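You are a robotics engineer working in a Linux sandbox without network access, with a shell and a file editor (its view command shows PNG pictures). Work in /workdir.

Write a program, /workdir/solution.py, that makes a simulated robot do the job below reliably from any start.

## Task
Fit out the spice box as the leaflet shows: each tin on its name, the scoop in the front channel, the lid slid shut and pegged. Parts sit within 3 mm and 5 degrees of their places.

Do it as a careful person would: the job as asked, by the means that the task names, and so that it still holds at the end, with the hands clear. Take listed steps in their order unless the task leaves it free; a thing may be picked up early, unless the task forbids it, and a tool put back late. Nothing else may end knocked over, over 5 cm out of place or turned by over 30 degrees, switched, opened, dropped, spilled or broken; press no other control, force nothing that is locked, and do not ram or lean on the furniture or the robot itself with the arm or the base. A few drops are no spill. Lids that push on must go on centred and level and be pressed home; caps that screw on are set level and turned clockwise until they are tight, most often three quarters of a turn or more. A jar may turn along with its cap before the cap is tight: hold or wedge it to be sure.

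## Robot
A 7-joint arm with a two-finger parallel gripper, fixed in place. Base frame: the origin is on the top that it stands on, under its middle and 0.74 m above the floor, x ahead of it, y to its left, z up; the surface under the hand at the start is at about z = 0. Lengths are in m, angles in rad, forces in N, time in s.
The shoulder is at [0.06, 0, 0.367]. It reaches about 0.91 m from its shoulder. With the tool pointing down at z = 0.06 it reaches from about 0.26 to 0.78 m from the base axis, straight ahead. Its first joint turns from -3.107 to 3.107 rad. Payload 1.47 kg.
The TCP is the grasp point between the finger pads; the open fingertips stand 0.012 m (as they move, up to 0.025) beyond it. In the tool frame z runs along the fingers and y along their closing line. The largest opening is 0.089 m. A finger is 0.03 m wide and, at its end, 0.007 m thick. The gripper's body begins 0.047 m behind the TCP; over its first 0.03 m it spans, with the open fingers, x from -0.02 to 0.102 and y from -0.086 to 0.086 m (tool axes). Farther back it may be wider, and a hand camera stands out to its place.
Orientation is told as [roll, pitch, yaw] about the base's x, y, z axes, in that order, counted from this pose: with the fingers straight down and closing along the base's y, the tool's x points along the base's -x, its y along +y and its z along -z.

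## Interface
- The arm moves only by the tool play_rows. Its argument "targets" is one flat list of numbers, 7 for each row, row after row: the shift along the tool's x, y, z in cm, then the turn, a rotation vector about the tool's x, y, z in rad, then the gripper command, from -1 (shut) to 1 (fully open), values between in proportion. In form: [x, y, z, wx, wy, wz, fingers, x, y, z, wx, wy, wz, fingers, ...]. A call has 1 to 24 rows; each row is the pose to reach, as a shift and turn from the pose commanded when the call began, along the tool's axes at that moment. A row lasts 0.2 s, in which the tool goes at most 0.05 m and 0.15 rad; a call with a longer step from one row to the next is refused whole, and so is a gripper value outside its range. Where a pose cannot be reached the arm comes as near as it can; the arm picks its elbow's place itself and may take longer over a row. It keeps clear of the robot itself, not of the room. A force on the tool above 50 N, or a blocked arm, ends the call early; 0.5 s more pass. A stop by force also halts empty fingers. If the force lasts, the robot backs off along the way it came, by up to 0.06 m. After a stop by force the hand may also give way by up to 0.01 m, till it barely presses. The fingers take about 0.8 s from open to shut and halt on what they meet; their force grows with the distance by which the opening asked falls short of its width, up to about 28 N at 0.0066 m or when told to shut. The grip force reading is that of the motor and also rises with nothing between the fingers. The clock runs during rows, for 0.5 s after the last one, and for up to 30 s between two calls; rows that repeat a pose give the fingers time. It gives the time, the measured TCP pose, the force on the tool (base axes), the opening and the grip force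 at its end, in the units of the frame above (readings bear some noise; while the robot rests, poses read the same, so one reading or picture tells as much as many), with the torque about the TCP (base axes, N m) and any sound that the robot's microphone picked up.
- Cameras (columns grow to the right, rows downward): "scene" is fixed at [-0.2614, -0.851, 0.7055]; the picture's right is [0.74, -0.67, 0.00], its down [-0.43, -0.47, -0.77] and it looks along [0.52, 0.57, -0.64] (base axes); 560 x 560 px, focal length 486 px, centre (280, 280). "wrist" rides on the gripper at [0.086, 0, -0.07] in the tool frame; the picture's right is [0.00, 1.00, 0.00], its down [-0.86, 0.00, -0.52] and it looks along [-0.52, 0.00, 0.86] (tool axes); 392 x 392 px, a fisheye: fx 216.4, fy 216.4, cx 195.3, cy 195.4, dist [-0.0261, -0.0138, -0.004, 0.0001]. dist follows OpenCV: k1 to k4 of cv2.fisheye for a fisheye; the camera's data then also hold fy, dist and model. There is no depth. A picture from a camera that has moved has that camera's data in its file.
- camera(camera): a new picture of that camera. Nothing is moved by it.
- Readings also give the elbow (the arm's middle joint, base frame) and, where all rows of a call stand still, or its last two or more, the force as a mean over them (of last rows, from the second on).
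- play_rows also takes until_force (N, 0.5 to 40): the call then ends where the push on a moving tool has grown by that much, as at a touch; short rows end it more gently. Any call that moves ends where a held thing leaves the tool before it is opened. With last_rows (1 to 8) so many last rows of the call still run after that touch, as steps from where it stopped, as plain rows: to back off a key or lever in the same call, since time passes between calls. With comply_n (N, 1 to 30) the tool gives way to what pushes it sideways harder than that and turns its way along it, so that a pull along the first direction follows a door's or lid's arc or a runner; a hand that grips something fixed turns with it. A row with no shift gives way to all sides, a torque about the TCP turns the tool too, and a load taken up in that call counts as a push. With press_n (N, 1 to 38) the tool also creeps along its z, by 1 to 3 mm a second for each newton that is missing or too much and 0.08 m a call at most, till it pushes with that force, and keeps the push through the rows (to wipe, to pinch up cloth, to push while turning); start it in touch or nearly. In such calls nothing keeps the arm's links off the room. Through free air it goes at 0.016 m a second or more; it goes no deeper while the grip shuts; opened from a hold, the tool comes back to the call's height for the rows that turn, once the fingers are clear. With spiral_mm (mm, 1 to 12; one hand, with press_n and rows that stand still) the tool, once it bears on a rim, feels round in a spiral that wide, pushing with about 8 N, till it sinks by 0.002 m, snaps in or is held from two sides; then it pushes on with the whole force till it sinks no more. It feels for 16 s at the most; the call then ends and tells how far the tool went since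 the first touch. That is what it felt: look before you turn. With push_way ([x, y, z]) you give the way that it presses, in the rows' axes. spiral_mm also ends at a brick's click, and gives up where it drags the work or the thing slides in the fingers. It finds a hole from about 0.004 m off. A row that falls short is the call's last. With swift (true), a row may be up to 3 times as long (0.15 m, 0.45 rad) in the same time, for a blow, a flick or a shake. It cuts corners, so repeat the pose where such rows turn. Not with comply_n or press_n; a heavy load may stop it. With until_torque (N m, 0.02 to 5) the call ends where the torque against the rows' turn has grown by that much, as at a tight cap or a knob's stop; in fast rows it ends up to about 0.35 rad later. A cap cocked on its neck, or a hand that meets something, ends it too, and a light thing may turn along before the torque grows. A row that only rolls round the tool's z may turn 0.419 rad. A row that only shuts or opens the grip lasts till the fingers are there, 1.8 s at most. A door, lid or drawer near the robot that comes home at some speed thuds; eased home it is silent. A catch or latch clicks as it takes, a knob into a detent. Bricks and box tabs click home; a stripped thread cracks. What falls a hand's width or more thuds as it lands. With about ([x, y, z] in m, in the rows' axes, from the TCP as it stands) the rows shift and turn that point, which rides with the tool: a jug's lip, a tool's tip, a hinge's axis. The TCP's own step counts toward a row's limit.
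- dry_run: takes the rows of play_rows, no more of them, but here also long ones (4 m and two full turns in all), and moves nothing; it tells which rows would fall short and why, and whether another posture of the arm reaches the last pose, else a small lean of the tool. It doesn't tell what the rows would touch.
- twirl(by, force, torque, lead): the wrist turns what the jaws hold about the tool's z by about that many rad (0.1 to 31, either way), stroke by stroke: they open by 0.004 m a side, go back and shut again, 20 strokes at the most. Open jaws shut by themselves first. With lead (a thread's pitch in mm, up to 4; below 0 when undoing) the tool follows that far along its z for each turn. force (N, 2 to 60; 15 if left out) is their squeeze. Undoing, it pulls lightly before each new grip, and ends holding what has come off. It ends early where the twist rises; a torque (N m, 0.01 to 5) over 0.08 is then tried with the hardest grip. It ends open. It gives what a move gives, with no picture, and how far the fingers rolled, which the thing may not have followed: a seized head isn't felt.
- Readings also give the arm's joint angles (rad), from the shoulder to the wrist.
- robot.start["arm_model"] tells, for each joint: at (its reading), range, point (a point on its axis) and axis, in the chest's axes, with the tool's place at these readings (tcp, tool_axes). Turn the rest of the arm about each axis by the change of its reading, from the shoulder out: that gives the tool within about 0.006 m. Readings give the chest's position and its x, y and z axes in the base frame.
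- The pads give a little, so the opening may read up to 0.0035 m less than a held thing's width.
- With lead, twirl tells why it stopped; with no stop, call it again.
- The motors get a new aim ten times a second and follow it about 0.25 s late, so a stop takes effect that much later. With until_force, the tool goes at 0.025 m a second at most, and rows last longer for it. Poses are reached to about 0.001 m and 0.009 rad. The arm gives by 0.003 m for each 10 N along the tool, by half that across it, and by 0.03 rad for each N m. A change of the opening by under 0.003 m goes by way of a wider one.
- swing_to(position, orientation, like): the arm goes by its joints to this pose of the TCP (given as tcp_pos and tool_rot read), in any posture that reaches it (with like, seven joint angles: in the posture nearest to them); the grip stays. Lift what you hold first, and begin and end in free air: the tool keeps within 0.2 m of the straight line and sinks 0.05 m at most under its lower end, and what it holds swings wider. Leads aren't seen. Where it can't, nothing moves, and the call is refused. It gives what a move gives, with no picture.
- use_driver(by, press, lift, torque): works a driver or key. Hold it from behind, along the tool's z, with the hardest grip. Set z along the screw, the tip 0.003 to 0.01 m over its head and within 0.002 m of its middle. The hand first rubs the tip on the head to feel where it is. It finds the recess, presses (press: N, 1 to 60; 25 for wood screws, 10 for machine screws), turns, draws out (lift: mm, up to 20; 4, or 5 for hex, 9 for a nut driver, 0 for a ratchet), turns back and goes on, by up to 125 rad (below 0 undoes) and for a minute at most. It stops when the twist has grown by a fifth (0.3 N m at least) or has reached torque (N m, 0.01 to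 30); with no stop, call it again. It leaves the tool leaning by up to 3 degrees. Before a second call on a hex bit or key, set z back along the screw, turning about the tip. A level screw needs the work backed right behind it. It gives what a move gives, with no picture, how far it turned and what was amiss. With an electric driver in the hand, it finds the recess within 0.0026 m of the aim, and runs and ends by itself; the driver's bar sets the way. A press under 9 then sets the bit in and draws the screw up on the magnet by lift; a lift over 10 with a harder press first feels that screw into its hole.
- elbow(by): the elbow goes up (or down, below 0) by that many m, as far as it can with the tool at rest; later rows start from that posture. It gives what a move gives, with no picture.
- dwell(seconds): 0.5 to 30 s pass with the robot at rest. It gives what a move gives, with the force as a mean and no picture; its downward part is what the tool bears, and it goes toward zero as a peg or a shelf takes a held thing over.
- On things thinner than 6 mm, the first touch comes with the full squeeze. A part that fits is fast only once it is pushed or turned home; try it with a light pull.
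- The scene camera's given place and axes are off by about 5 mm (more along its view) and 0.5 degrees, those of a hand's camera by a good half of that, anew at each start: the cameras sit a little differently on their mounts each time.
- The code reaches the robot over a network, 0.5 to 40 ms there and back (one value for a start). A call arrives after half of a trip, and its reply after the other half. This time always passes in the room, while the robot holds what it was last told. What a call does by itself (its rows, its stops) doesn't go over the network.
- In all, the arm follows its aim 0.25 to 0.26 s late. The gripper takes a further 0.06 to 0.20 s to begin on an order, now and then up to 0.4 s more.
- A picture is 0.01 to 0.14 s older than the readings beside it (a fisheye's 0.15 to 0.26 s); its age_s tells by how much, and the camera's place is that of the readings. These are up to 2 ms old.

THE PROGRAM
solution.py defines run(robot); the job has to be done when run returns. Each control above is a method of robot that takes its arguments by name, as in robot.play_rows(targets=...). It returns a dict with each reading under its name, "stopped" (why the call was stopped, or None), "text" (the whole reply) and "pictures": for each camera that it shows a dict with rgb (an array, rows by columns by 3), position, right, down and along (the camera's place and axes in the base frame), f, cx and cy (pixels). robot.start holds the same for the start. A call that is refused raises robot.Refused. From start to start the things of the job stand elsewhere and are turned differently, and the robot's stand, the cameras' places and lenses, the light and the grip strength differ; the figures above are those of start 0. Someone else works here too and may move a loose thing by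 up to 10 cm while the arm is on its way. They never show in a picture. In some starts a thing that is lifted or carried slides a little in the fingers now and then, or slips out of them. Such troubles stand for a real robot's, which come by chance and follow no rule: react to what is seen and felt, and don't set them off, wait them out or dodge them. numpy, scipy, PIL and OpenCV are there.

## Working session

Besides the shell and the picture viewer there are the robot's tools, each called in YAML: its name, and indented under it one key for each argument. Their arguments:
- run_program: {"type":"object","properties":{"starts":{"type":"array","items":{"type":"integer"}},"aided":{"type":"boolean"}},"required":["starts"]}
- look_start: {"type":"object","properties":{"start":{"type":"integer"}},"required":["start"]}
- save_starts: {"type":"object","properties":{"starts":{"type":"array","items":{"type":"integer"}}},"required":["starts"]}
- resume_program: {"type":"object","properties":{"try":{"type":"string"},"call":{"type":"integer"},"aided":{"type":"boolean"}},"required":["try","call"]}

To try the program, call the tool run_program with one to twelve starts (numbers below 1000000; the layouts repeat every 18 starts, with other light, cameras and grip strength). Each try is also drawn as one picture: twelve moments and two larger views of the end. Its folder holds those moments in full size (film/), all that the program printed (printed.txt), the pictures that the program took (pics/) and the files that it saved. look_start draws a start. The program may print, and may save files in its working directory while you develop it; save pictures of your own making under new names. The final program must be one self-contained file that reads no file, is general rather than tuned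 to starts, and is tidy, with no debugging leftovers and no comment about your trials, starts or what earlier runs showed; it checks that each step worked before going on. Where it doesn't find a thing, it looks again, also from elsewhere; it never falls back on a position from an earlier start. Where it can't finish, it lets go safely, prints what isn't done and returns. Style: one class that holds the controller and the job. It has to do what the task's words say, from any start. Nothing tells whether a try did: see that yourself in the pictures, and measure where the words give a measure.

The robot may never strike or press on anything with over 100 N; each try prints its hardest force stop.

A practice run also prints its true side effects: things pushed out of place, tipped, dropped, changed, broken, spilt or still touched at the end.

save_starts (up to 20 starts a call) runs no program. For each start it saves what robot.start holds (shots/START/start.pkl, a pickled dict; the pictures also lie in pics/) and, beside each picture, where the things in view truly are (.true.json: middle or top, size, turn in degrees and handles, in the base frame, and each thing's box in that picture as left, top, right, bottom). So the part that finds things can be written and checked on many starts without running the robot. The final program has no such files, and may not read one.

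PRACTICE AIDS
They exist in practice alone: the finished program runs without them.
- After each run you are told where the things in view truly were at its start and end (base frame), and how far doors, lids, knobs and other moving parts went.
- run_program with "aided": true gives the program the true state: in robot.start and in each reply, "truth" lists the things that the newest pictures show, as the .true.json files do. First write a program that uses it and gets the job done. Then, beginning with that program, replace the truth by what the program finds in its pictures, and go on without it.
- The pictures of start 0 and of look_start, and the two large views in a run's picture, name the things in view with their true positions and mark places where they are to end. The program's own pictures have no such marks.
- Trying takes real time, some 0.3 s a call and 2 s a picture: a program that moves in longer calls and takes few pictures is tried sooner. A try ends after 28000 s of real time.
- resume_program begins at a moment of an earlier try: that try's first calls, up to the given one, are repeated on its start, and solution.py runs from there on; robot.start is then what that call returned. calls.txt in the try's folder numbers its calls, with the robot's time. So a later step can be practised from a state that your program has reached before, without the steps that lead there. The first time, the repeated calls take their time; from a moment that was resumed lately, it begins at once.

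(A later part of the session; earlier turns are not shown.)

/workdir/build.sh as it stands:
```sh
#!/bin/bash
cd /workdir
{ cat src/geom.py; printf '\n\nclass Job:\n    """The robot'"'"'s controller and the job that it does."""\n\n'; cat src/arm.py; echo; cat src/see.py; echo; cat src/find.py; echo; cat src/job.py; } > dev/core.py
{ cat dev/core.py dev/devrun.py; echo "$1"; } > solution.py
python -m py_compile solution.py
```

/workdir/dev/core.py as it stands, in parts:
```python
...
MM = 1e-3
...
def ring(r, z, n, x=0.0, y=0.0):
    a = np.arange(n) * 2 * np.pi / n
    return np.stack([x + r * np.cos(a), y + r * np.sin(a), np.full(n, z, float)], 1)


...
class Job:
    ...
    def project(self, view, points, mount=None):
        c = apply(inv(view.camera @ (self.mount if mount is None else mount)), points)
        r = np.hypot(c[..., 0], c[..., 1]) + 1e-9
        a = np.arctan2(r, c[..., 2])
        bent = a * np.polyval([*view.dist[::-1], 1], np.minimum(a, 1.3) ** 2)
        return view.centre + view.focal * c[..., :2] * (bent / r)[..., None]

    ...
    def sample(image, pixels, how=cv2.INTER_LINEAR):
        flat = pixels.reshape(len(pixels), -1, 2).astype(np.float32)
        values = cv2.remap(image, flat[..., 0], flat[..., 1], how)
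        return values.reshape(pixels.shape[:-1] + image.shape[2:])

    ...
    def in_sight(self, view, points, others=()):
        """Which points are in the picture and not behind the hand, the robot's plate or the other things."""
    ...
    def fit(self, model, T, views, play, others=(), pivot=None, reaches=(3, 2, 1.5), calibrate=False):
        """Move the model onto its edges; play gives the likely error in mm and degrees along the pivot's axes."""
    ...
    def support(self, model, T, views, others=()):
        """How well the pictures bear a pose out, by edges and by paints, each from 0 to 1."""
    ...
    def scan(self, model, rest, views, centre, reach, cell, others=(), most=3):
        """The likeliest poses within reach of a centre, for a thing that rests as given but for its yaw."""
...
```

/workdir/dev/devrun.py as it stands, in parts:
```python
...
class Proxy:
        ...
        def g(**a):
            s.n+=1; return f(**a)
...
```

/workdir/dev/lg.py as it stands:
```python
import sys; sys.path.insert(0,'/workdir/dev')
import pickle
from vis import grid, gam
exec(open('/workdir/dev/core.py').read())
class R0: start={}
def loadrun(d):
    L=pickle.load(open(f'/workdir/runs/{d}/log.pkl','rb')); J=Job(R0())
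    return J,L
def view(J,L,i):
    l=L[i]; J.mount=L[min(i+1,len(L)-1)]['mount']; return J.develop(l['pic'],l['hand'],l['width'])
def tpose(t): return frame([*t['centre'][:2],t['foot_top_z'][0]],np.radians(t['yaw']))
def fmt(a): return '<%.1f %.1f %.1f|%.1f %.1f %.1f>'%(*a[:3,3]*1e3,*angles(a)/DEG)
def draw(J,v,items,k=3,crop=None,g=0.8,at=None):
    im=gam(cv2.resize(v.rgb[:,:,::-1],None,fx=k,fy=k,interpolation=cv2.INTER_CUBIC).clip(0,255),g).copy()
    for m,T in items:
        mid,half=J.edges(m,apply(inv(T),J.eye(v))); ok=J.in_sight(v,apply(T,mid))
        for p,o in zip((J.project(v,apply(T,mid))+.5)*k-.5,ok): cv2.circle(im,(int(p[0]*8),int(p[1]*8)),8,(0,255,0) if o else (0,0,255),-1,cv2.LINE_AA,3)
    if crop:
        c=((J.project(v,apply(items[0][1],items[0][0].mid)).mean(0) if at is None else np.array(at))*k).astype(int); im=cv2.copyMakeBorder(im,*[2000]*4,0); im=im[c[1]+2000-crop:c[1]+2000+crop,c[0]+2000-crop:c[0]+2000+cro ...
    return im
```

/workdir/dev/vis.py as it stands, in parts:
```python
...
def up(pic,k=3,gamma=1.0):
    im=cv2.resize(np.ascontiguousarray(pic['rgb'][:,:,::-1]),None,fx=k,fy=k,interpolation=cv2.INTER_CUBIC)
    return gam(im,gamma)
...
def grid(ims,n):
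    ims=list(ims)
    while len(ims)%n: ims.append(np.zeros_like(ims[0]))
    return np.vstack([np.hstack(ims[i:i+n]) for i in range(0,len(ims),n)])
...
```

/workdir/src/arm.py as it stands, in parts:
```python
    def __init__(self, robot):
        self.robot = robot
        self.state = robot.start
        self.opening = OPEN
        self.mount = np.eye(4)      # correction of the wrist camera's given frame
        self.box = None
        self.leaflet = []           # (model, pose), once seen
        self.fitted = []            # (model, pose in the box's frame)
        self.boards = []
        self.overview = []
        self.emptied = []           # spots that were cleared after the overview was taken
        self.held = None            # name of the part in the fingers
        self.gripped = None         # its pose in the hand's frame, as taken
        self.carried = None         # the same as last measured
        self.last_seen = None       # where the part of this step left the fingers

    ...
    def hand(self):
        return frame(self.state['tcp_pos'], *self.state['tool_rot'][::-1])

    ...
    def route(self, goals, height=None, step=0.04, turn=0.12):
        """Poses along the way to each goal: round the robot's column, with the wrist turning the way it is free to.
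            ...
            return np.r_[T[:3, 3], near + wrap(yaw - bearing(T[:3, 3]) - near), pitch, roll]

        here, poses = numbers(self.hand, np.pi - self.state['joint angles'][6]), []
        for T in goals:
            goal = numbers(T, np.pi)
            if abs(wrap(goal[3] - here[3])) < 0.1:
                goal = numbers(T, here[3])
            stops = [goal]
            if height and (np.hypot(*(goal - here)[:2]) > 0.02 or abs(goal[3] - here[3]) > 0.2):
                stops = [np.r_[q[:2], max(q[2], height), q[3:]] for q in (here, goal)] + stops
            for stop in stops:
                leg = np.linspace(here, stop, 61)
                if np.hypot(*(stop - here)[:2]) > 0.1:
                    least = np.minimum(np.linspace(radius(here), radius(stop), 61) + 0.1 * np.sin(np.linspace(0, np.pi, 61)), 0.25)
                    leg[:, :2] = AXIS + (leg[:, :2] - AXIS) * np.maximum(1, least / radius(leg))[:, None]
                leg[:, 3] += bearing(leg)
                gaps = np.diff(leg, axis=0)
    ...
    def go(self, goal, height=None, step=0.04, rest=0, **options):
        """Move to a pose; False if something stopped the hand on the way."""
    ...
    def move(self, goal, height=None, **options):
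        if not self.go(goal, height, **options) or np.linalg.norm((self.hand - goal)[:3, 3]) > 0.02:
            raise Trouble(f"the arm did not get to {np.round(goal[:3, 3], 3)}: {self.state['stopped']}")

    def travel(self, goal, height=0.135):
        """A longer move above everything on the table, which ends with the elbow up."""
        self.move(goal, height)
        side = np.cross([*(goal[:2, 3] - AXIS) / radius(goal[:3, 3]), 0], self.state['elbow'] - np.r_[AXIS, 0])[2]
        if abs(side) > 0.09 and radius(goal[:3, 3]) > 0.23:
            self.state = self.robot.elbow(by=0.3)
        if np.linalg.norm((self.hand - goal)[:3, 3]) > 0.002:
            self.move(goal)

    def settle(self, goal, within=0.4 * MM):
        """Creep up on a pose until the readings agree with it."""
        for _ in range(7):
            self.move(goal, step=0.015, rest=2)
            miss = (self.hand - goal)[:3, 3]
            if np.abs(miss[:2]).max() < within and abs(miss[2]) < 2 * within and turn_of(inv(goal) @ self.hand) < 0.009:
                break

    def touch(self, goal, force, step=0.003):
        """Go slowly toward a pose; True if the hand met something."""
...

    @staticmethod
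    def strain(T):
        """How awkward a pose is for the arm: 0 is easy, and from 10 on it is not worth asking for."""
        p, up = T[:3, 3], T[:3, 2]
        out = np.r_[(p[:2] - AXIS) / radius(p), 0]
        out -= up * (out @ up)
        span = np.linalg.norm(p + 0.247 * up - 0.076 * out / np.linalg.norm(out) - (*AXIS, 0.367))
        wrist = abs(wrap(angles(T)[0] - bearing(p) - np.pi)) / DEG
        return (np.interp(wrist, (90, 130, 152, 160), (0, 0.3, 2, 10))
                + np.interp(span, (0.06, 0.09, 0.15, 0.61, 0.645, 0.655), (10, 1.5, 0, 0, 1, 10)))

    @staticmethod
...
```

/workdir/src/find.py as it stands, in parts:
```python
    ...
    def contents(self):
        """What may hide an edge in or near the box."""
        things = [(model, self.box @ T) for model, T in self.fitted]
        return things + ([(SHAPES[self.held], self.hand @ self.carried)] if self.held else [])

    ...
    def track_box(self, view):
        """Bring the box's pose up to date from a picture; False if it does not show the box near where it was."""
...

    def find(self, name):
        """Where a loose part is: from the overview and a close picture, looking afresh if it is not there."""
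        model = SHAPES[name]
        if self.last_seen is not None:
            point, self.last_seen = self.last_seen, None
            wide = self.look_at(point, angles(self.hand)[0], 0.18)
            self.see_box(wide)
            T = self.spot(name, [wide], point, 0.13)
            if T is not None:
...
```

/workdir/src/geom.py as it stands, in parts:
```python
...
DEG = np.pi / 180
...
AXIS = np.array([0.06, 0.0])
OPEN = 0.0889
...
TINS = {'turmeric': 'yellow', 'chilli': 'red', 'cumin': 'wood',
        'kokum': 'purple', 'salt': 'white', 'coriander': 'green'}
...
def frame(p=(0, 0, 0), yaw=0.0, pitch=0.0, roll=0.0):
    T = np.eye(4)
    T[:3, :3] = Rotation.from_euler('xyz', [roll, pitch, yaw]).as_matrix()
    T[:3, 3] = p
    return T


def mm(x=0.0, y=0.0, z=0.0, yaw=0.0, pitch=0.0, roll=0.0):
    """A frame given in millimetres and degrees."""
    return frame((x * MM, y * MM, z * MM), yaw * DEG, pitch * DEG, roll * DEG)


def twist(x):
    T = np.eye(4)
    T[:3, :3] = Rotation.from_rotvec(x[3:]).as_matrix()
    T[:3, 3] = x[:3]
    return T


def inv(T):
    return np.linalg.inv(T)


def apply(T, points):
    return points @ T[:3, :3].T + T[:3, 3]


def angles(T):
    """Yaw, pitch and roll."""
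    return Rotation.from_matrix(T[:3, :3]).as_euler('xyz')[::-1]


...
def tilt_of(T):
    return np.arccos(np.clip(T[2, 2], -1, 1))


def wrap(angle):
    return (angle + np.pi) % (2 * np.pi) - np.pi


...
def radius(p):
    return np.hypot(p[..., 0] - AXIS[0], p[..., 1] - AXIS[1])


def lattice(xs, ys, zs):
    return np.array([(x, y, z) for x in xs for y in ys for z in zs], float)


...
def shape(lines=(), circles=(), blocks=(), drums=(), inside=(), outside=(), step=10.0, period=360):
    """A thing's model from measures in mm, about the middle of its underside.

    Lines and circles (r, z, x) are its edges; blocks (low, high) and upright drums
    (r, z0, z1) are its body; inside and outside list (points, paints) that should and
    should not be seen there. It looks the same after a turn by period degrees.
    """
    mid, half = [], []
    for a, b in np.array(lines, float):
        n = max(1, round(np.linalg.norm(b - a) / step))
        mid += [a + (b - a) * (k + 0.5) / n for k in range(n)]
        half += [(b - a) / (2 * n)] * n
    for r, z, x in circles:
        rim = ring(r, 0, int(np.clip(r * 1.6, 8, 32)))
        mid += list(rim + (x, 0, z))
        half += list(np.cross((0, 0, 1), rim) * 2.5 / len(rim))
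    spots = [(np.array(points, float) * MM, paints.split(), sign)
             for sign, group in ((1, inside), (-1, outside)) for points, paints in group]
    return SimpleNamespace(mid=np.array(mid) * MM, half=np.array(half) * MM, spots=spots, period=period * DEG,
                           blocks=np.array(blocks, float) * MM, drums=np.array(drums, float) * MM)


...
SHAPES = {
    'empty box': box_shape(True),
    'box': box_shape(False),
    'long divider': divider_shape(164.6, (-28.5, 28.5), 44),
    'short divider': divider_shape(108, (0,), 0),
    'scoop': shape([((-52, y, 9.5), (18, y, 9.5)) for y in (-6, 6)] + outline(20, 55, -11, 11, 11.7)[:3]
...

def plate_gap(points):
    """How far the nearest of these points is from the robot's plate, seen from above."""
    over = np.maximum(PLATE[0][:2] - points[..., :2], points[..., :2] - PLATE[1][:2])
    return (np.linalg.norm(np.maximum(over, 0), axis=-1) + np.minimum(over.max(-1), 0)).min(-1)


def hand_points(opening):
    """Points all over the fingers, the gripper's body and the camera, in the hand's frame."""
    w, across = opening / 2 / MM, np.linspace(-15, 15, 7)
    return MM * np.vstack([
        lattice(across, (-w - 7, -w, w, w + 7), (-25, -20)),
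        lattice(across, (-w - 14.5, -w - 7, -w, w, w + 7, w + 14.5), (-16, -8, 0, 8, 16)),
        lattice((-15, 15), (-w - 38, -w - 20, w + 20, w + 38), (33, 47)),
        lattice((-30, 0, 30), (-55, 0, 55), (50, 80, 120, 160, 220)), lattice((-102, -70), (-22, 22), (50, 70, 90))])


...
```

```bash
cd /workdir; tail -12 runs/016_start1/notes.txt | cut -c1-150; cat runs/016_start1/calls.txt | tr '\n' ';'; echo; for s in 3 8; do grep "FAIL\|LANDED\|NOT SEEN\|STOP\|seated\|home\|gauge" runs/016_start$s/notes.txt | cut -c1-140; echo; done; tail -14 runs/016_start1/printed.txt; python - <<'EOF'
exec(open('/workdir/dev/lg.py').read())
for r in ('016_start1','016_start4','016_start3'):
    J,L=loadrun(r)
    for l in L[:4]: print(r,fmt(l['hand']),l['q'])
EOF
```

```text
  File "solution.py", line 1184, in prepare
    views = self.survey()
  File "solution.py", line 611, in survey
    self.travel(frame((AXIS[0] + out * np.cos(way), out * np.sin(way), 0.36), way + np.pi, 0.45))
    ~~~~~~~~~~~^^^^^^^^^^^^^^^^^^^^^^^^^^^^^^^^^^^^^^^^^^^^^^^^^^^^^^^^^^^^^^^^^^^^^^^^^^^^^^^^^^
  File "solution.py", line 312, in travel
    self.move(goal, height)
    ~~~~~~~~~^^^^^^^^^^^^^^
  File "solution.py", line 308, in move
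    raise Trouble(f"the arm did not get to {np.round(goal[:3, 3], 3)}: {self.state['stopped']}")
<run_path>.Trouble: the arm did not get to [0.225 0.286 0.36 ]: None

1 1.1 s play_rows;2 6.1 s play_rows;3 6.9 s elbow;4 8.0 s dwell;5 8.1 s camera;6 9.9 s play_rows;7 10.7 s elbow;8 11.9 s dwell;9 11.9 s camera;10 13.9 s play_rows;11 14.8 s elbow;12 15.9 s dwell;13 15.9 s camera;14 17.6 s play_rows;
 104 c68 v14 FAIL long divider dropped
 107 c72 v15 LANDED long divider [0.263, 0.312, 0.044] tilt 90 [0.01, 0.078] from [0.282 0.295 0.   ]
 177 c120 v21 home <0.0 0.4 41.9|0.3 0.1 0.2>
 179 c122 v21 home <0.0 0.5 41.9|0.3 0.1 0.3>
 181 c124 v21 home <-0.3 0.1 41.9|0.3 0.1 0.2>
 202 c140 v22 home <0.4 0.9 41.8|-0.1 -0.0 0.1>
 204 c142 v22 home <0.3 0.6 41.8|-0.1 0.0 0.0>
 206 c144 v22 home <0.3 0.6 41.8|-0.1 -0.1 0.1>
 302 c233 v23 FAIL short divider the short divider does not go in
 320 c244 v24 LANDED short divider [0.079, 0.321, 0.022] tilt 0 [0.0, 0.044] from [0.06  0.315 0.   ]
 384 c287 v30 home <-0.4 0.2 24.2|-0.0 0.3 0.0>
 386 c289 v30 home <0.2 0.3 19.4|0.1 0.0 -0.2>
 388 c291 v30 home <0.5 0.3 19.3|0.1 0.0 -0.3>
 415 c311 v31 home <-0.1 1.6 19.8|0.1 0.2 0.1>
 416 c313 v31 home <-0.1 1.5 19.8|0.1 0.2 0.1>
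 418 c315 v31 home <0.1 1.2 19.7|0.0 -0.1 -0.3>
 441 c331 v32 home <-0.0 0.3 34.4|0.2 0.1 0.2>
 444 c333 v32 home <-0.4 -0.2 19.6|0.1 0.2 0.3>
 446 c335 v32 home <-0.6 -0.2 19.5|0.2 0.2 0.3>
 448 c336 v32 FAIL short divider the short divider does not go down
 455 c339 v32 STOP stopped in row 1: the force on the tool passed its limit at 50 N (the readings are from after the stop); the commanded po
    J.note('FAIL',name,e); J.left=None; J.recover(place)

 122 c78 v14 FAIL long divider dropped
 125 c83 v15 LANDED long divider [0.359, 0.112, 0.022] tilt 0 [0.0, 0.044] from [0.345 0.127 0.   ]
 177 c121 v20 FAIL short divider dropped
 181 c126 v21 LANDED short divider [0.434, 0.021, 0.019] tilt 72 [0.01, 0.028] from [0.391 0.064 0.   ]
 227 c158 v26 FAIL short divider dropped
 231 c163 v27 LANDED short divider [0.34, 0.195, 0.059] tilt 35 [0.01, 0.108] from [0.28  0.213 0.   ]
 280 c204 v32 FAIL turmeric dropped
 283 c209 v33 LANDED turmeric [0.327, 0.532, 0.033] tilt 0 [0.01, 0.056] from [0.327 0.534 0.   ]
 319 c237 v38 FAIL chilli dropped
 323 c242 v39 LANDED chilli [0.355, 0.278, 0.033] tilt 0 [0.01, 0.056] from [0.332 0.232 0.   ]
 462 c366 v46 FAIL cumin the cumin does not go in
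 481 c377 v47 LANDED cumin [0.56, 0.061, 0.023] tilt 0 [0.0, 0.046] from [0.559 0.059 0.   ]
 631 c478 v75 FAIL kokum the kokum was not found
 635 c482 v76 LANDED kokum [0.423, 0.512, 0.033] tilt 0 [0.01, 0.056] from [0.297 0.404 0.   ]
 665 c507 v81 FAIL salt the fingers met something on their way to the salt
 672 c514 v82 LANDED salt [0.305, 0.455, 0.033] tilt 0 [0.01, 0.056] from [0.305 0.456 0.   ]
 822 c619 v110 FAIL coriander the coriander was not found
 826 c623 v111 LANDED coriander [0.43, 0.587, 0.033] tilt 0 [0.01, 0.056] from [0.299 0.405 0.   ]
 865 c653 v116 FAIL scoop dropped
 870 c657 v117 LANDED scoop [0.231, 0.554, 0.021] tilt 26 [0.004, 0.038] from [0.216 0.546 0.   ]
 923 c692 v122 FAIL lid dropped
 926 c697 v123 LANDED lid [0.326, 0.044, 0.048] tilt 16 [0.01, 0.087] from [0.327 0.046 0.   ]
 974 c735 v129 STOP stopped in row 2: the force on the tool passed its limit at 56 N (the readings are from after the stop); the commanded p
 974 c735 v129 FAIL peg the arm did not get to [0.338 0.135 0.114]: stopped in row 2: the force on the tool passed its limit at 56 N (the re
 992 c747 v130 LANDED peg [0.26, -0.224, 0.018] tilt 0 [0.0, 0.036] from [0.201 0.24  0.   ]

EXC Trouble('the arm did not get to [0.225 0.286 0.36 ]: None')
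016_start1 <225.4 -284.8 359.8|119.6 25.5 -0.1> [1.698, 0.941, -2.784, 2.786, 0.45, 0.852, -0.337]
016_start1 <368.5 -112.5 359.9|160.2 26.1 0.1> [1.861, 1.218, -2.445, 2.735, 0.946, 1.19, -0.742]
016_start1 <369.8 112.7 360.4|-159.5 25.7 0.1> [2.086, 1.616, -2.374, 2.676, 1.234, 1.705, -0.972]
016_start4 <224.1 -285.7 358.3|120.1 25.7 0.0> [-1.433, -0.937, 0.346, 2.793, 0.443, 0.841, -0.342]
016_start4 <370.0 -113.9 360.0|160.0 25.9 0.2> [-1.278, -1.203, 0.698, 2.728, 0.939, 1.178, -0.731]
016_start4 <369.8 113.2 361.4|-159.7 25.9 0.2> [-1.047, -1.613, 0.766, 2.677, 1.229, 1.695, -0.963]
016_start3 <224.0 284.4 360.9|-120.1 25.6 0.0> [0.892, -0.902, 0.145, 2.801, 0.18, 0.796, -0.134]
016_start3 <371.2 113.8 359.5|-160.0 25.8 0.0> [0.379, -0.881, -0.026, 2.803, -0.035, 0.77, 0.03]
016_start3 <369.1 -113.3 359.5|160.0 25.7 -0.1> [-0.154, -0.902, -0.185, 2.801, -0.229, 0.794, 0.169]
016_start3 <224.2 -286.8 360.1|120.0 25.7 0.0> [-0.75, -0.916, -0.274, 2.793, -0.346, 0.817, 0.258]
```

```bash
cd /workdir && awk '$1>=323 && $1<=835' runs/016_start8/notes.txt | awk '/down/{n++; if(n>2) next} !/down/{n=0} {print}' | cut -c1-140 | head -60; tail -12 runs/016_start8/notes.txt | cut -c1-200
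```

```text
 323 c242 v39 LANDED chilli [0.355, 0.278, 0.033] tilt 0 [0.01, 0.056] from [0.332 0.232 0.   ]
 336 c251 v42 guess cumin 0.49 <351.0 613.0 10.0|0.0 0.0 0.0>
 342 c254 v43 spot cumin 0.72 <352.3 612.3 10.0|0.0 0.0 0.0>
 342 c256 v43 take cumin 0.0 <352.3 612.3 69.5|-96.0 0.0 0.0>
 344 c259 v44 spot cumin 0.71 <352.1 612.2 10.0|-96.0 0.0 0.0>
 359 c271 v44 grip cumin 0.0139 <-0.0 0.3 0.9|-0.0 -0.1 -0.1>
 368 c278 v45 truth [ 1.1  0.1 -6.4] tilt 0 exp 0 w 13.1
 368 c278 v45 hold cumin 0.57 <-0.1 0.3 -1.6|-0.0 1.7 -0.2> 0.71 <0.5 0.1 -7.7|0.0 -2.0 -0.1>
 372 c282 v46 truth [ 1.3 -0.5 -6.5] tilt 2 exp 2 w 13.1
 372 c282 v46 hold cumin 0.41 <-0.1 -0.3 -0.6|-0.0 1.7 0.0> 0.72 <0.2 -0.2 -6.8|0.0 -1.5 -0.1>
 379 c285 v46 down cumin <0.6 0.8 19.7|0.0 -0.3 0.0>
 389 c294 v46 down cumin <-0.1 1.2 19.2|0.0 0.1 -0.3>
 462 c366 v46 FAIL cumin the cumin does not go in
 481 c377 v47 LANDED cumin [0.56, 0.061, 0.023] tilt 0 [0.0, 0.046] from [0.559 0.059 0.   ]
 496 c387 v50 guess kokum 0.57 <423.0 511.0 10.0|0.0 0.0 0.0>
 503 c391 v51 spot kokum 0.01 <441.8 508.8 0.0|0.0 0.0 0.0>
 503 c391 v51 spot kokum 0.01 <482.5 483.8 0.0|0.0 0.0 0.0>
 503 c391 v51 guess kokum 0.06 <269.0 -16.0 10.0|0.0 0.0 0.0>
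 509 c395 v52 spot kokum 0.06 <267.2 -9.6 0.0|0.0 0.0 0.0>
 509 c395 v52 spot kokum 0.06 <267.1 -9.6 0.0|0.0 0.0 0.0>
 509 c395 v52 guess kokum 0.04 <260.0 -229.0 10.0|0.0 0.0 0.0>
 517 c399 v53 spot kokum 0.03 <260.2 -228.4 10.0|0.0 0.0 0.0>
 517 c399 v53 spot kokum 0.03 <260.1 -228.4 10.0|0.0 0.0 0.0>
 561 c429 v61 guess kokum 0.09 <306.0 453.0 10.0|0.0 0.0 0.0>
 570 c433 v62 spot kokum 0.14 <304.5 455.3 10.0|0.0 0.0 0.0>
 570 c433 v62 spot kokum 0.14 <304.5 455.3 10.0|0.0 0.0 0.0>
 570 c433 v62 guess kokum 0.09 <304.2 456.0 10.0|0.0 0.0 0.0>
 572 c436 v63 spot kokum 0.14 <304.5 455.3 10.0|0.0 0.0 0.0>
 572 c436 v63 spot kokum 0.14 <304.5 455.3 10.0|0.0 0.0 0.0>
 572 c436 v63 guess kokum 0.08 <555.0 56.0 10.0|0.0 0.0 0.0>
 577 c440 v64 spot kokum 0.2 <560.4 61.4 0.0|0.0 0.0 0.0>
 577 c440 v64 spot kokum 0.2 <560.4 61.4 0.0|0.0 0.0 0.0>
 618 c469 v72 guess kokum 0.1 <306.0 456.0 10.0|0.0 0.0 0.0>
 626 c472 v73 spot kokum 0.14 <304.3 455.0 10.0|0.0 0.0 0.0>
 626 c472 v73 spot kokum 0.14 <304.3 455.0 10.0|0.0 0.0 0.0>
 626 c472 v73 guess kokum 0.1 <304.2 456.0 10.0|0.0 0.0 0.0>
 629 c475 v74 spot kokum 0.14 <304.3 455.4 10.0|0.0 0.0 0.0>
 629 c475 v74 spot kokum 0.14 <304.3 455.3 10.0|0.0 0.0 0.0>
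 629 c475 v74 guess kokum 0.1 <304.2 456.0 10.0|0.0 0.0 0.0>
 631 c478 v75 spot kokum 0.14 <304.5 455.2 10.0|0.0 0.0 0.0>
 631 c478 v75 spot kokum 0.14 <304.5 455.2 10.0|0.0 0.0 0.0>
 631 c478 v75 FAIL kokum the kokum was not found
 635 c482 v76 LANDED kokum [0.423, 0.512, 0.033] tilt 0 [0.01, 0.056] from [0.297 0.404 0.   ]
 648 c492 v79 guess salt 0.3 <306.0 456.0 10.0|0.0 0.0 0.0>
 655 c496 v80 spot salt 0.5 <304.2 455.2 10.0|0.0 0.0 0.0>
 655 c498 v80 take salt 0.0 <304.2 455.2 69.5|-84.0 0.0 0.0>
 658 c501 v81 spot salt 0.44 <304.3 455.1 10.0|0.0 0.0 0.0>
 665 c507 v81 FAIL salt the fingers met something on their way to the salt
 672 c514 v82 LANDED salt [0.305, 0.455, 0.033] tilt 0 [0.01, 0.056] from [0.305 0.456 0.   ]
 687 c525 v85 guess coriander 0.1 <306.0 456.0 10.0|0.0 0.0 0.0>
 693 c528 v86 spot coriander 0.16 <304.2 455.2 10.0|0.0 0.0 0.0>
 693 c528 v86 spot coriander 0.16 <304.2 455.2 10.0|0.0 0.0 0.0>
 693 c528 v86 guess coriander 0.07 <558.0 59.0 10.0|0.0 0.0 0.0>
 698 c532 v87 spot coriander 0.2 <560.3 61.7 0.0|0.0 0.0 0.0>
 698 c532 v87 spot coriander 0.2 <560.3 61.7 0.0|0.0 0.0 0.0>
 698 c532 v87 guess coriander 0.06 <279.0 -13.0 10.0|0.0 0.0 0.0>
 702 c536 v88 spot coriander 0.05 <266.7 -8.7 0.0|0.0 0.0 0.0>
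 702 c536 v88 spot coriander 0.05 <266.7 -8.6 0.0|0.0 0.0 0.0>
 750 c570 v96 guess coriander 0.09 <304.2 456.0 10.0|0.0 0.0 0.0>
 759 c573 v97 spot coriander 0.15 <304.4 455.2 10.0|0.0 0.0 0.0>
 926 c697 v123 LANDED lid [0.326, 0.044, 0.048] tilt 16 [0.01, 0.087] from [0.327 0.046 0.   ]
 941 c707 v126 guess peg 0.5 <561.0 59.0 10.0|0.0 0.0 0.0>
 946 c710 v127 spot peg 0.94 <560.7 61.6 10.0|0.0 0.0 0.0>
 946 c710 v127 block [0.41 0.34] <503.8 90.7 10.0|0.5 0.0 0.0>
 946 c712 v127 take peg 0.1 <560.7 61.6 58.0|-160.0 0.0 0.0>
 951 c716 v128 spot peg 0.62 <560.9 61.5 10.0|0.0 0.0 0.0>
 962 c725 v128 grip peg 0.0141 <0.3 0.1 -0.6|0.1 0.1 -0.0>
 970 c731 v129 truth [367.3 -30.7 -90.5] tilt 0 exp 0 w 14.1
 970 c731 v129 hold peg 0.39 <0.0 -0.1 -0.0|0.0 0.0 0.0> 0.52 <-0.1 -0.3 -10.6|-0.0 0.2 -0.2>
 974 c735 v129 STOP stopped in row 2: the force on the tool passed its limit at 56 N (the readings are from after the stop); the commanded pose is now the measured one <339.9 135.7 118.2|-96.8 -0.2 0.
 974 c735 v129 FAIL peg the arm did not get to [0.338 0.135 0.114]: stopped in row 2: the force on the tool passed its limit at 56 N (the readings are from after the stop); the commanded pose is now t
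 992 c747 v130 LANDED peg [0.26, -0.224, 0.018] tilt 0 [0.0, 0.036] from [0.201 0.24  0.   ]
```

```bash
cd /workdir && python - <<'EOF'
exec(open('/workdir/dev/lg.py').read())
J,L=loadrun('016_start8')
ims=[]
for i in (43,51,80):
    v=view(J,L,i); ims.append(draw(J,v,[],k=1,g=1))
    log=np.log(v.rgb+6); r=np.median(log[350:385,120:270],axis=(0,1)); print(i,np.round([r[0]-r[1],r[1]-r[2],r.mean()],3))
for i in (43,51,80):
    v=view(J,L,i); lab=np.argmax(np.stack(list(v.paint.values()),2),2)
    cols=np.array([(110,120,100),(120,190,220),(40,70,130),(0,160,200),(255,255,255),(0,0,0),(0,0,255),(0,255,255),(200,0,150),(0,200,0)],np.uint8)
    ims.append(cols[lab])
cv2.imwrite('v/a.png',grid(ims,3))
for i in (30,43,47,51,52,61,80,110):
    v=view(J,L,i)
    for t in L[i]['truth']:
        if t['name'] in('kokum tin','coriander tin'):
            P=ring(15,0,8)*MM+(*t['centre'][:2],0.04); ok=J.in_sight(v,P)
            if ok.all(): print(i,t['name'],np.round(np.median(J.sample(v.hue,J.project(v,P)),0),2),end='; ')
    print()
EOF
```

```text
43 [0.009 0.019 4.67 ]
51 [0.    0.039 4.357]
80 [0.008 0.024 4.831]

43 coriander tin [-0.47  0.5  -0.68]; 

51 kokum tin [ 0.01  0.05 -0.03]; 51 coriander tin [ 0.01  0.05 -0.13]; 


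80 kokum tin [-0.    0.04  0.01]; 
110 kokum tin [-0.01  0.04  0.04]; 
```

View /workdir/v/a.png

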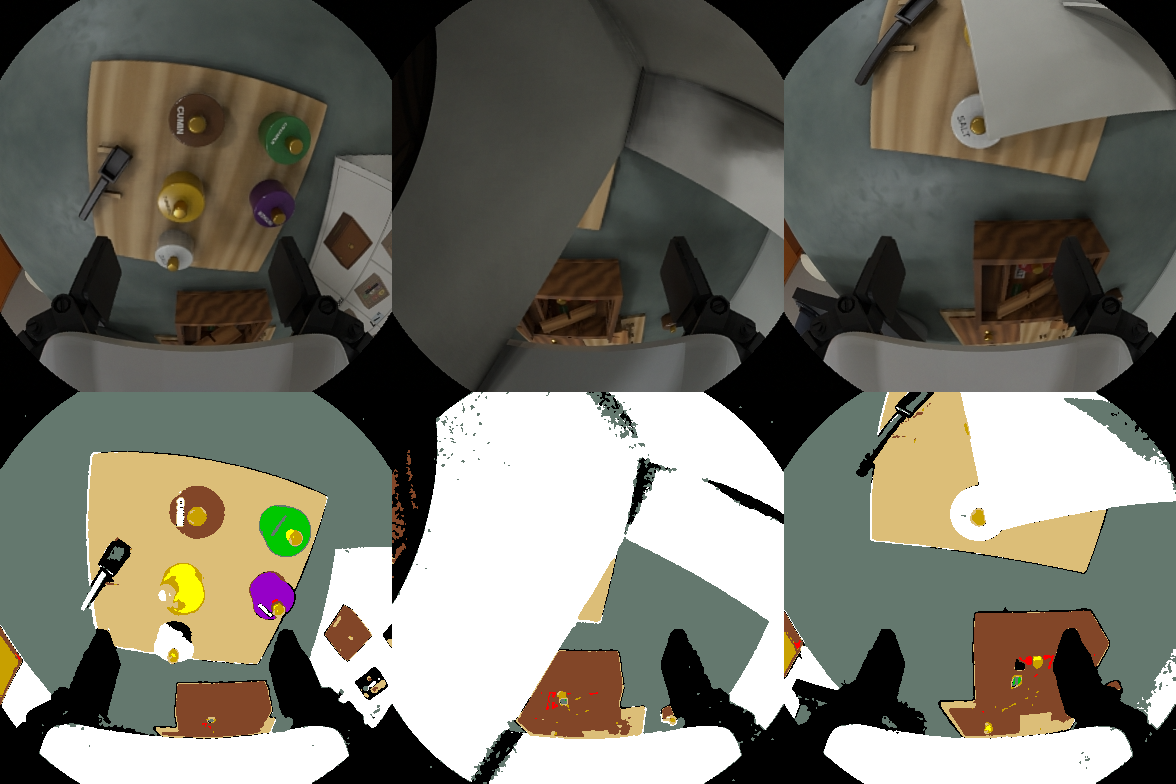

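```bash
cd /workdir && ls runs/016_start8/film; python - <<'EOF'
exec(open('/workdir/dev/lg.py').read())
import glob
J,L=loadrun('016_start8')
for i in range(44,56):
    t=[t for t in L[i]['truth'] if 'leaf' in t['name']]
    print(i,int(L[i]['t']),fmt(L[i]['hand']),L[i]['q'],[(x['centre'],x['yaw'],x['tilt']) for x in t])
f=sorted(glob.glob('runs/016_start8/film/*'))
cv2.imwrite('v/a.png',grid([cv2.resize(cv2.imread(x),(400,400),interpolation=cv2.INTER_AREA) for x in (f[6],f[7],f[8],f[11])],4))
EOF
```

```text
00_0s.png
01_43s.png
02_87s.png
03_127s.png
04_184s.png
05_257s.png
06_319s.png
07_438s.png
08_609s.png
09_758s.png
10_889s.png
11_1008s.png
44 344 <351.5 612.1 129.9|-96.0 0.0 -0.1> [0.819, 1.033, 0.522, 1.148, -0.506, 1.082, -0.106] [([0.612, 0.344, 0.133], -90.0, 0)]
45 367 <325.0 178.1 144.8|-97.4 -0.1 0.0> [-0.105, -0.136, 0.737, 2.782, 0.199, 0.469, -0.991] [([0.612, 0.344, 0.133], -90.0, 0)]
46 372 <386.6 163.7 146.8|-97.4 -2.0 0.3> [-0.215, 0.038, 0.682, 2.611, -0.113, 0.518, -0.876] [([0.612, 0.344, 0.133], -90.0, 0)]
47 481 <505.7 37.9 251.1|-157.8 0.0 0.0> [-0.374, 0.024, 0.459, 2.246, -0.014, 0.873, -0.291] [([0.612, 0.344, 0.133], -90.0, 0)]
48 483 <486.9 67.1 168.8|-171.4 -0.2 0.0> [-0.3, 0.162, 0.452, 2.374, -0.12, 0.628, 0.094] [([0.612, 0.344, 0.133], -90.0, 0)]
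49 488 <561.4 66.8 139.7|98.6 -0.2 -0.3> [-0.047, 0.41, 0.182, 2.101, -0.115, 0.635, 1.632] [([0.612, 0.344, 0.133], -90.0, 0)]
50 495 <562.0 88.4 140.3|-101.2 -0.3 -0.1> [-0.475, 0.529, 0.679, 2.056, -0.501, 0.728, -0.853] [([0.566, 0.402, 0.133], -99.0, 0)]
51 502 <416.0 460.3 149.4|-97.4 0.0 0.3> [0.499, 0.653, 0.482, 1.744, -0.394, 0.84, -0.276] [([0.49, 0.683, 0.159], -107.0, 47)]
52 508 <287.5 -76.8 149.9|-97.5 -0.5 0.0> [-0.408, -0.428, 0.119, 3.049, 0.08, 0.518, -1.81] []
53 516 <266.9 -176.1 150.2|82.6 0.1 0.2> [-1.185, -0.33, 0.574, 2.93, 0.353, 0.52, 0.754] []
54 523 <224.3 -286.4 360.8|119.9 25.5 0.3> [-0.876, -0.894, -0.157, 2.794, -0.208, 0.796, 0.159] []
55 527 <370.6 -112.8 359.8|160.5 25.7 0.2> [-0.344, -0.885, -0.003, 2.803, -0.005, 0.773, -0.003] []
```

View /workdir/v/a.png

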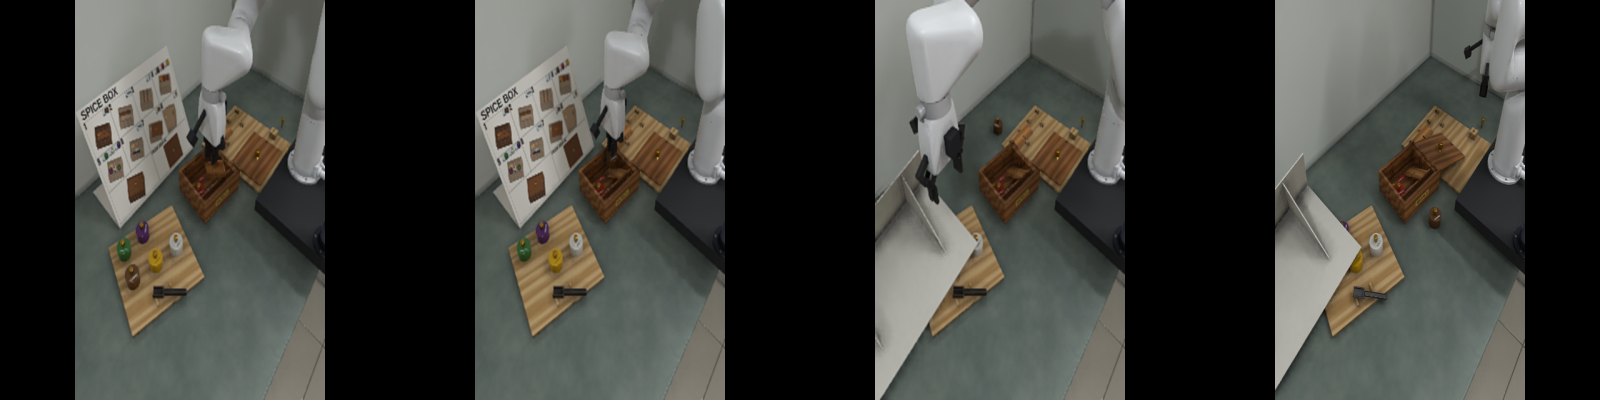

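```bash
cd /workdir && python - <<'EOF'
p='src/geom.py'; s=open(p).read()
s=s.replace('''    return SimpleNamespace(mid=np.array(mid) * MM, half=np.array(half) * MM, spots=spots, period=period * DEG,
                           blocks=np.array(blocks, float) * MM, drums=np.array(drums, float) * MM)
''','''    hull = MM * np.vstack([[(0, 0, 0)], mid, *(lattice(*zip(low, high)) for low, high in blocks),
                           *(ring(r, z, 16) for r, *ends in drums for z in ends)])
    return SimpleNamespace(mid=np.array(mid) * MM, half=np.array(half) * MM, spots=spots, period=period * DEG,
                           blocks=np.array(blocks, float) * MM, drums=np.array(drums, float) * MM,
                           hull=hull, middle=(hull.min(0) + hull.max(0)) / 2)
''')
s=s.replace('''def plate_gap(points):''','''KINDS = {'long divider': 'divider', 'short divider': 'divider', 'scoop': 'scoop', 'lid': 'lid', 'peg': 'peg', **dict.fromkeys(TINS, 'tin')}
# (pitch, roll) in degrees: the ways that each kind rests on a flat top, and others in which it may lean on something.
RESTS = {'divider': [(0, 0), (0, 90), (90, 0), (-90, 0)], 'tin': [(0, 0), (90, 0), (136, 0)], 'lid': [(0, 0)],
         'scoop': [(0, 0), (0, 90), (0, -90), (0, 180)], 'peg': [(0, 0), (90, 0), (180, 0)]}
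LEANS = {'divider': [(p, r) for p in (0, -16, 16, -35, 35) for r in (0, 30, 60, 90) if p or r % 90],
         'tin': [(25, 0), (55, 0)], 'lid': [(12, 0), (28, 0), (0, 12), (0, 28)],
         'scoop': [(p, r) for p in (0, -22, 22) for r in (0, -50, 50, 180) if p or r % 180], 'peg': [(30, 0), (60, 0)]}


def laid(name, pitch, roll, z=0.0):
    """A part's pose at some angles in degrees, with its middle over the origin and its lowest point at z mm."""
    T = mm(pitch=pitch, roll=roll)
    T[:3, 3] = (*-apply(T, SHAPES[name].middle)[:2], z * MM - apply(T, SHAPES[name].hull)[:, 2].min())
    return T


def plate_gap(points):''')
s=s.replace('''def hand_points(opening):''','''def finger_reach(opening):
    """How far the fingertips stand beyond the TCP, in mm; they move on an arc."""
    return np.sqrt(55 ** 2 - max(opening / 2 / MM - 9, 0) ** 2) - 30


def hand_points(opening):''')
s=s.replace('''    w, across = opening / 2 / MM, np.linspace(-15, 15, 7)
''','''    w, tip, across = opening / 2 / MM, -finger_reach(opening), np.linspace(-15, 15, 7)
''').replace("(-25, -20)),","(tip, tip + 5)),").replace("(-16, -8, 0, 8, 16)),","tip + np.arange(9, 42, 8)),")
s=s.replace("lattice((-30, 0, 30), (-55, 0, 55), (50, 80, 120, 160, 220)), lattice((-102, -70), (-22, 22), (50, 70, 90))])",
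            "lattice((-30, 0, 30), (-55, 0, 55), (50, 80, 120, 160, 220)), lattice((-102, -70, -45), (-22, 0, 22), (50, 70, 90))])")
open(p,'w').write(s)

p='src/arm.py'; s=open(p).read()
s=s.replace("if height and (np.hypot(*(goal - here)[:2]) > 0.02 or abs(goal[3] - here[3]) > 0.2):","if height and (np.hypot(*(goal - here)[:2]) > 0.02 or np.abs(goal - here)[3:].max() > 0.2):")
a=s.index("    def travel("); b=s.index("    def settle(")
s=s[:a]+'''    def travel(self, goal, height=0.135):
        """A longer move above everything on the table and clear of the leaflet, which ends with the elbow up."""
        height = max(height, self.ceiling)
        while height < 0.33 and any(self.collides(T, self.opening, self.leaflet, 0.02, self.load())
                                    for T in self.route([goal], height, 0.02) if T[2, 3] > height - 0.001):
            height += 0.025
        self.move(goal, height)
        side = np.cross([*(goal[:2, 3] - AXIS) / radius(goal[:3, 3]), 0], self.state['elbow'] - np.r_[AXIS, 0])[2]
        if abs(side) > 0.09 and radius(goal[:3, 3]) > 0.23 and tilt_of(goal) < 0.5:
            self.state = self.robot.elbow(by=0.3)
        if np.linalg.norm((self.hand - goal)[:3, 3]) > 0.002:
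            self.move(goal)

    def load(self):
        """Points of the held part in the hand's frame."""
        return apply(self.carried, SHAPES[self.held].hull) if self.held else np.zeros((0, 3))

'''+s[b:]
a=s.index("    @staticmethod\n    def collides(")
s=s[:a]+'''    @staticmethod
    def collides(T, opening, things, margin, load=np.zeros((0, 3))):
        points = apply(T, np.vstack([hand_points(opening), load]))
        for model, pose in things:
            local = apply(inv(pose), points)
            if (any(((local > low - margin) & (local < high + margin)).all(1).any() for low, high in model.blocks)
                    or any(((np.hypot(*local[:, :2].T) < r + margin) & (np.abs(2 * local[:, 2] - z0 - z1) < z1 - z0 + 2 * margin)).any()
                           for r, z0, z1 in model.drums)):
                return True
        return False
'''
s=s.replace("        self.last_seen = None ","        self.ceiling = 0.0          # least height to travel at, while a part stands on end\n        self.last_seen = None ")
open(p,'w').write(s)

p='src/find.py'; s=open(p).read()
s=s.replace('''            self.travel(frame((AXIS[0] + out * np.cos(way), out * np.sin(way), 0.36), way + np.pi, 0.45))
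''','''            self.state = self.robot.swing_to(position=[float(AXIS[0] + out * np.cos(way)), float(out * np.sin(way)), 0.36],
                                             orientation=[0.0, 0.45, float(wrap(way + np.pi))], like=[float(way), -0.9, 0, 2.8, 0, 0.8, 0])
''').replace('''        self.opening = OPEN
        self.move(frame((0, 0, max(0, 0.36 - self.hand[2, 3]))) @ self.hand)
''','''        self.opening = OPEN
        self.go(frame((0, 0, max(0, 0.36 - self.hand[2, 3]))) @ self.hand)
''')
a=s.index("    def find(self, name):")
s=s[:a]+'''    def inspect(self, name, views, point):
        """The mark and the pose of a part that may lie or lean in any way near a point; the first picture is from above."""
        model, kind, eye = SHAPES[name], KINDS[name], self.eye(views[0])
        others = self.leaflet + [(SHAPES['box'], self.box)] + self.contents()
        guesses = [guess for way in RESTS[kind] + LEANS[kind] for z in (7, 40)
                   for guess in self.scan(model, laid(name, *way, z), views[:1], point, 0.045, 0.001 * (1.3 if name == 'peg' else 2.4), others, most=1)]

        def fitted(T, play, reaches):
            middle = frame(apply(T, model.middle))
            T = self.fit(model, T, views, play, others, middle, reaches)
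            sound = apply(T, model.hull)[:, 2].min() > -0.003 and not self.taken(name, T)
            return np.prod(self.support(model, T, views, others)) * sound, T

        fits = []
        for _, T in sorted(guesses, key=lambda g: -g[0])[:12]:
            ray = eye - apply(T, model.middle)
            fits += [fitted(frame(ray / ray[2] * rise * MM) @ T, (5, 5, 5, 10, 10, 5), (7, 5, 3, 2)) for rise in (-14, -7, 0, 7, 14)]
        for size in (12, 6, 3):
            best = max(fits, key=lambda f: f[0])[1]
            middle = frame(apply(best, model.middle), angles(best)[0])
            starts = [middle @ twist(sign * size * np.repeat([0.5 * MM, DEG], 3) * np.eye(6)[k]) @ inv(middle) @ best for k in range(6) for sign in (-1, 1)]
            starts += [best @ mm(z=44, roll=180)] * (kind == 'divider')
            fits += [fitted(T, (3, 3, 3, 6, 6, 3), (4, 3, 2, 1.5)) for T in starts]
        return max(fits, key=lambda f: f[0])

    def taken(self, name, T):
        """Whether a pose is that of a like part which is fitted already."""
        return any(model is SHAPES[name] and np.linalg.norm(apply(pose, model.middle) - apply(T, model.middle)) < 0.012 for model, pose in self.contents())

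'''+s[a:]
open(p,'w').write(s)
EOF
./build.sh
cat > dev/i1.py <<'EOF'
exec(open('/workdir/dev/lg.py').read())
import time
def cases(run):
    J,L=loadrun(run)
    for i,l in enumerate(L):
        if l.get('tag',[0])[0]=='wide' and i+3<len(L) and L[i+3].get('tag',[0])[0]=='close':
            name=l['tag'][1]; p=L[i+1]['tag'][2]
            t=min([t for t in l['truth'] if name in t['name'] and (name!='lid' or 'peg' not in t['name'])],key=lambda t:np.linalg.norm(np.array(t['centre'])[:2]-p[:2]))
            V=[view(J,L,k) for k in range(i,i+4)]
            J.box=l['box']; J.fitted=[]; J.track_box(V[0])
            yield J,name,V,p,t,i
if __name__=='__main__':
  ims=[]
  for run,sel in (('016_start3',(15,)),('016_start8',(15,21,27,39,117,123))):
    for J,name,V,p,t,i in cases(run):
        if i not in sel: continue
        t0=time.time(); mark,T=J.inspect(name,V[1:],p); m=SHAPES[name]
        print(run,i,name,'%.2f'%mark,np.round(J.support(m,T,V[1:],[(SHAPES['box'],J.box)]),2),np.round((apply(T,m.middle)-t['centre'])*1e3,1),'tilt %.0f'%(tilt_of(T)/DEG),t['tilt'],'%.0fs'%(time.time()-t0))
        ims.append(draw(J,V[1],[(m,T)],k=2,crop=190,g=0.6,at=J.project(V[1],np.array(t['centre']))))
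  cv2.imwrite('v/a.png',grid(ims,4))
EOF
python dev/i1.py
```

```text
016_start3 15 long divider 0.17 [0.42 0.4 ] [ 16.1 -22.3  29.9] tilt 37 90 21s
016_start8 15 long divider 0.78 [0.91 0.86] [-0.2  0.3  0.6] tilt 180 0 21s
016_start8 21 short divider 0.51 [0.87 0.59] [ 1.3  1.  -2.1] tilt 90 72 14s
016_start8 27 short divider 0.27 [0.53 0.52] [ 25.    0.8 -49.5] tilt 81 35 13s
016_start8 39 chilli 0.80 [0.89 0.9 ] [-0.4  1.3  0.4] tilt 0 0 7s
016_start8 117 scoop 0.81 [0.95 0.85] [-0.1  1.3  1.2] tilt 33 26 8s
016_start8 123 lid 0.53 [0.79 0.67] [-0.2  0.8  0. ] tilt 16 16 9s
```

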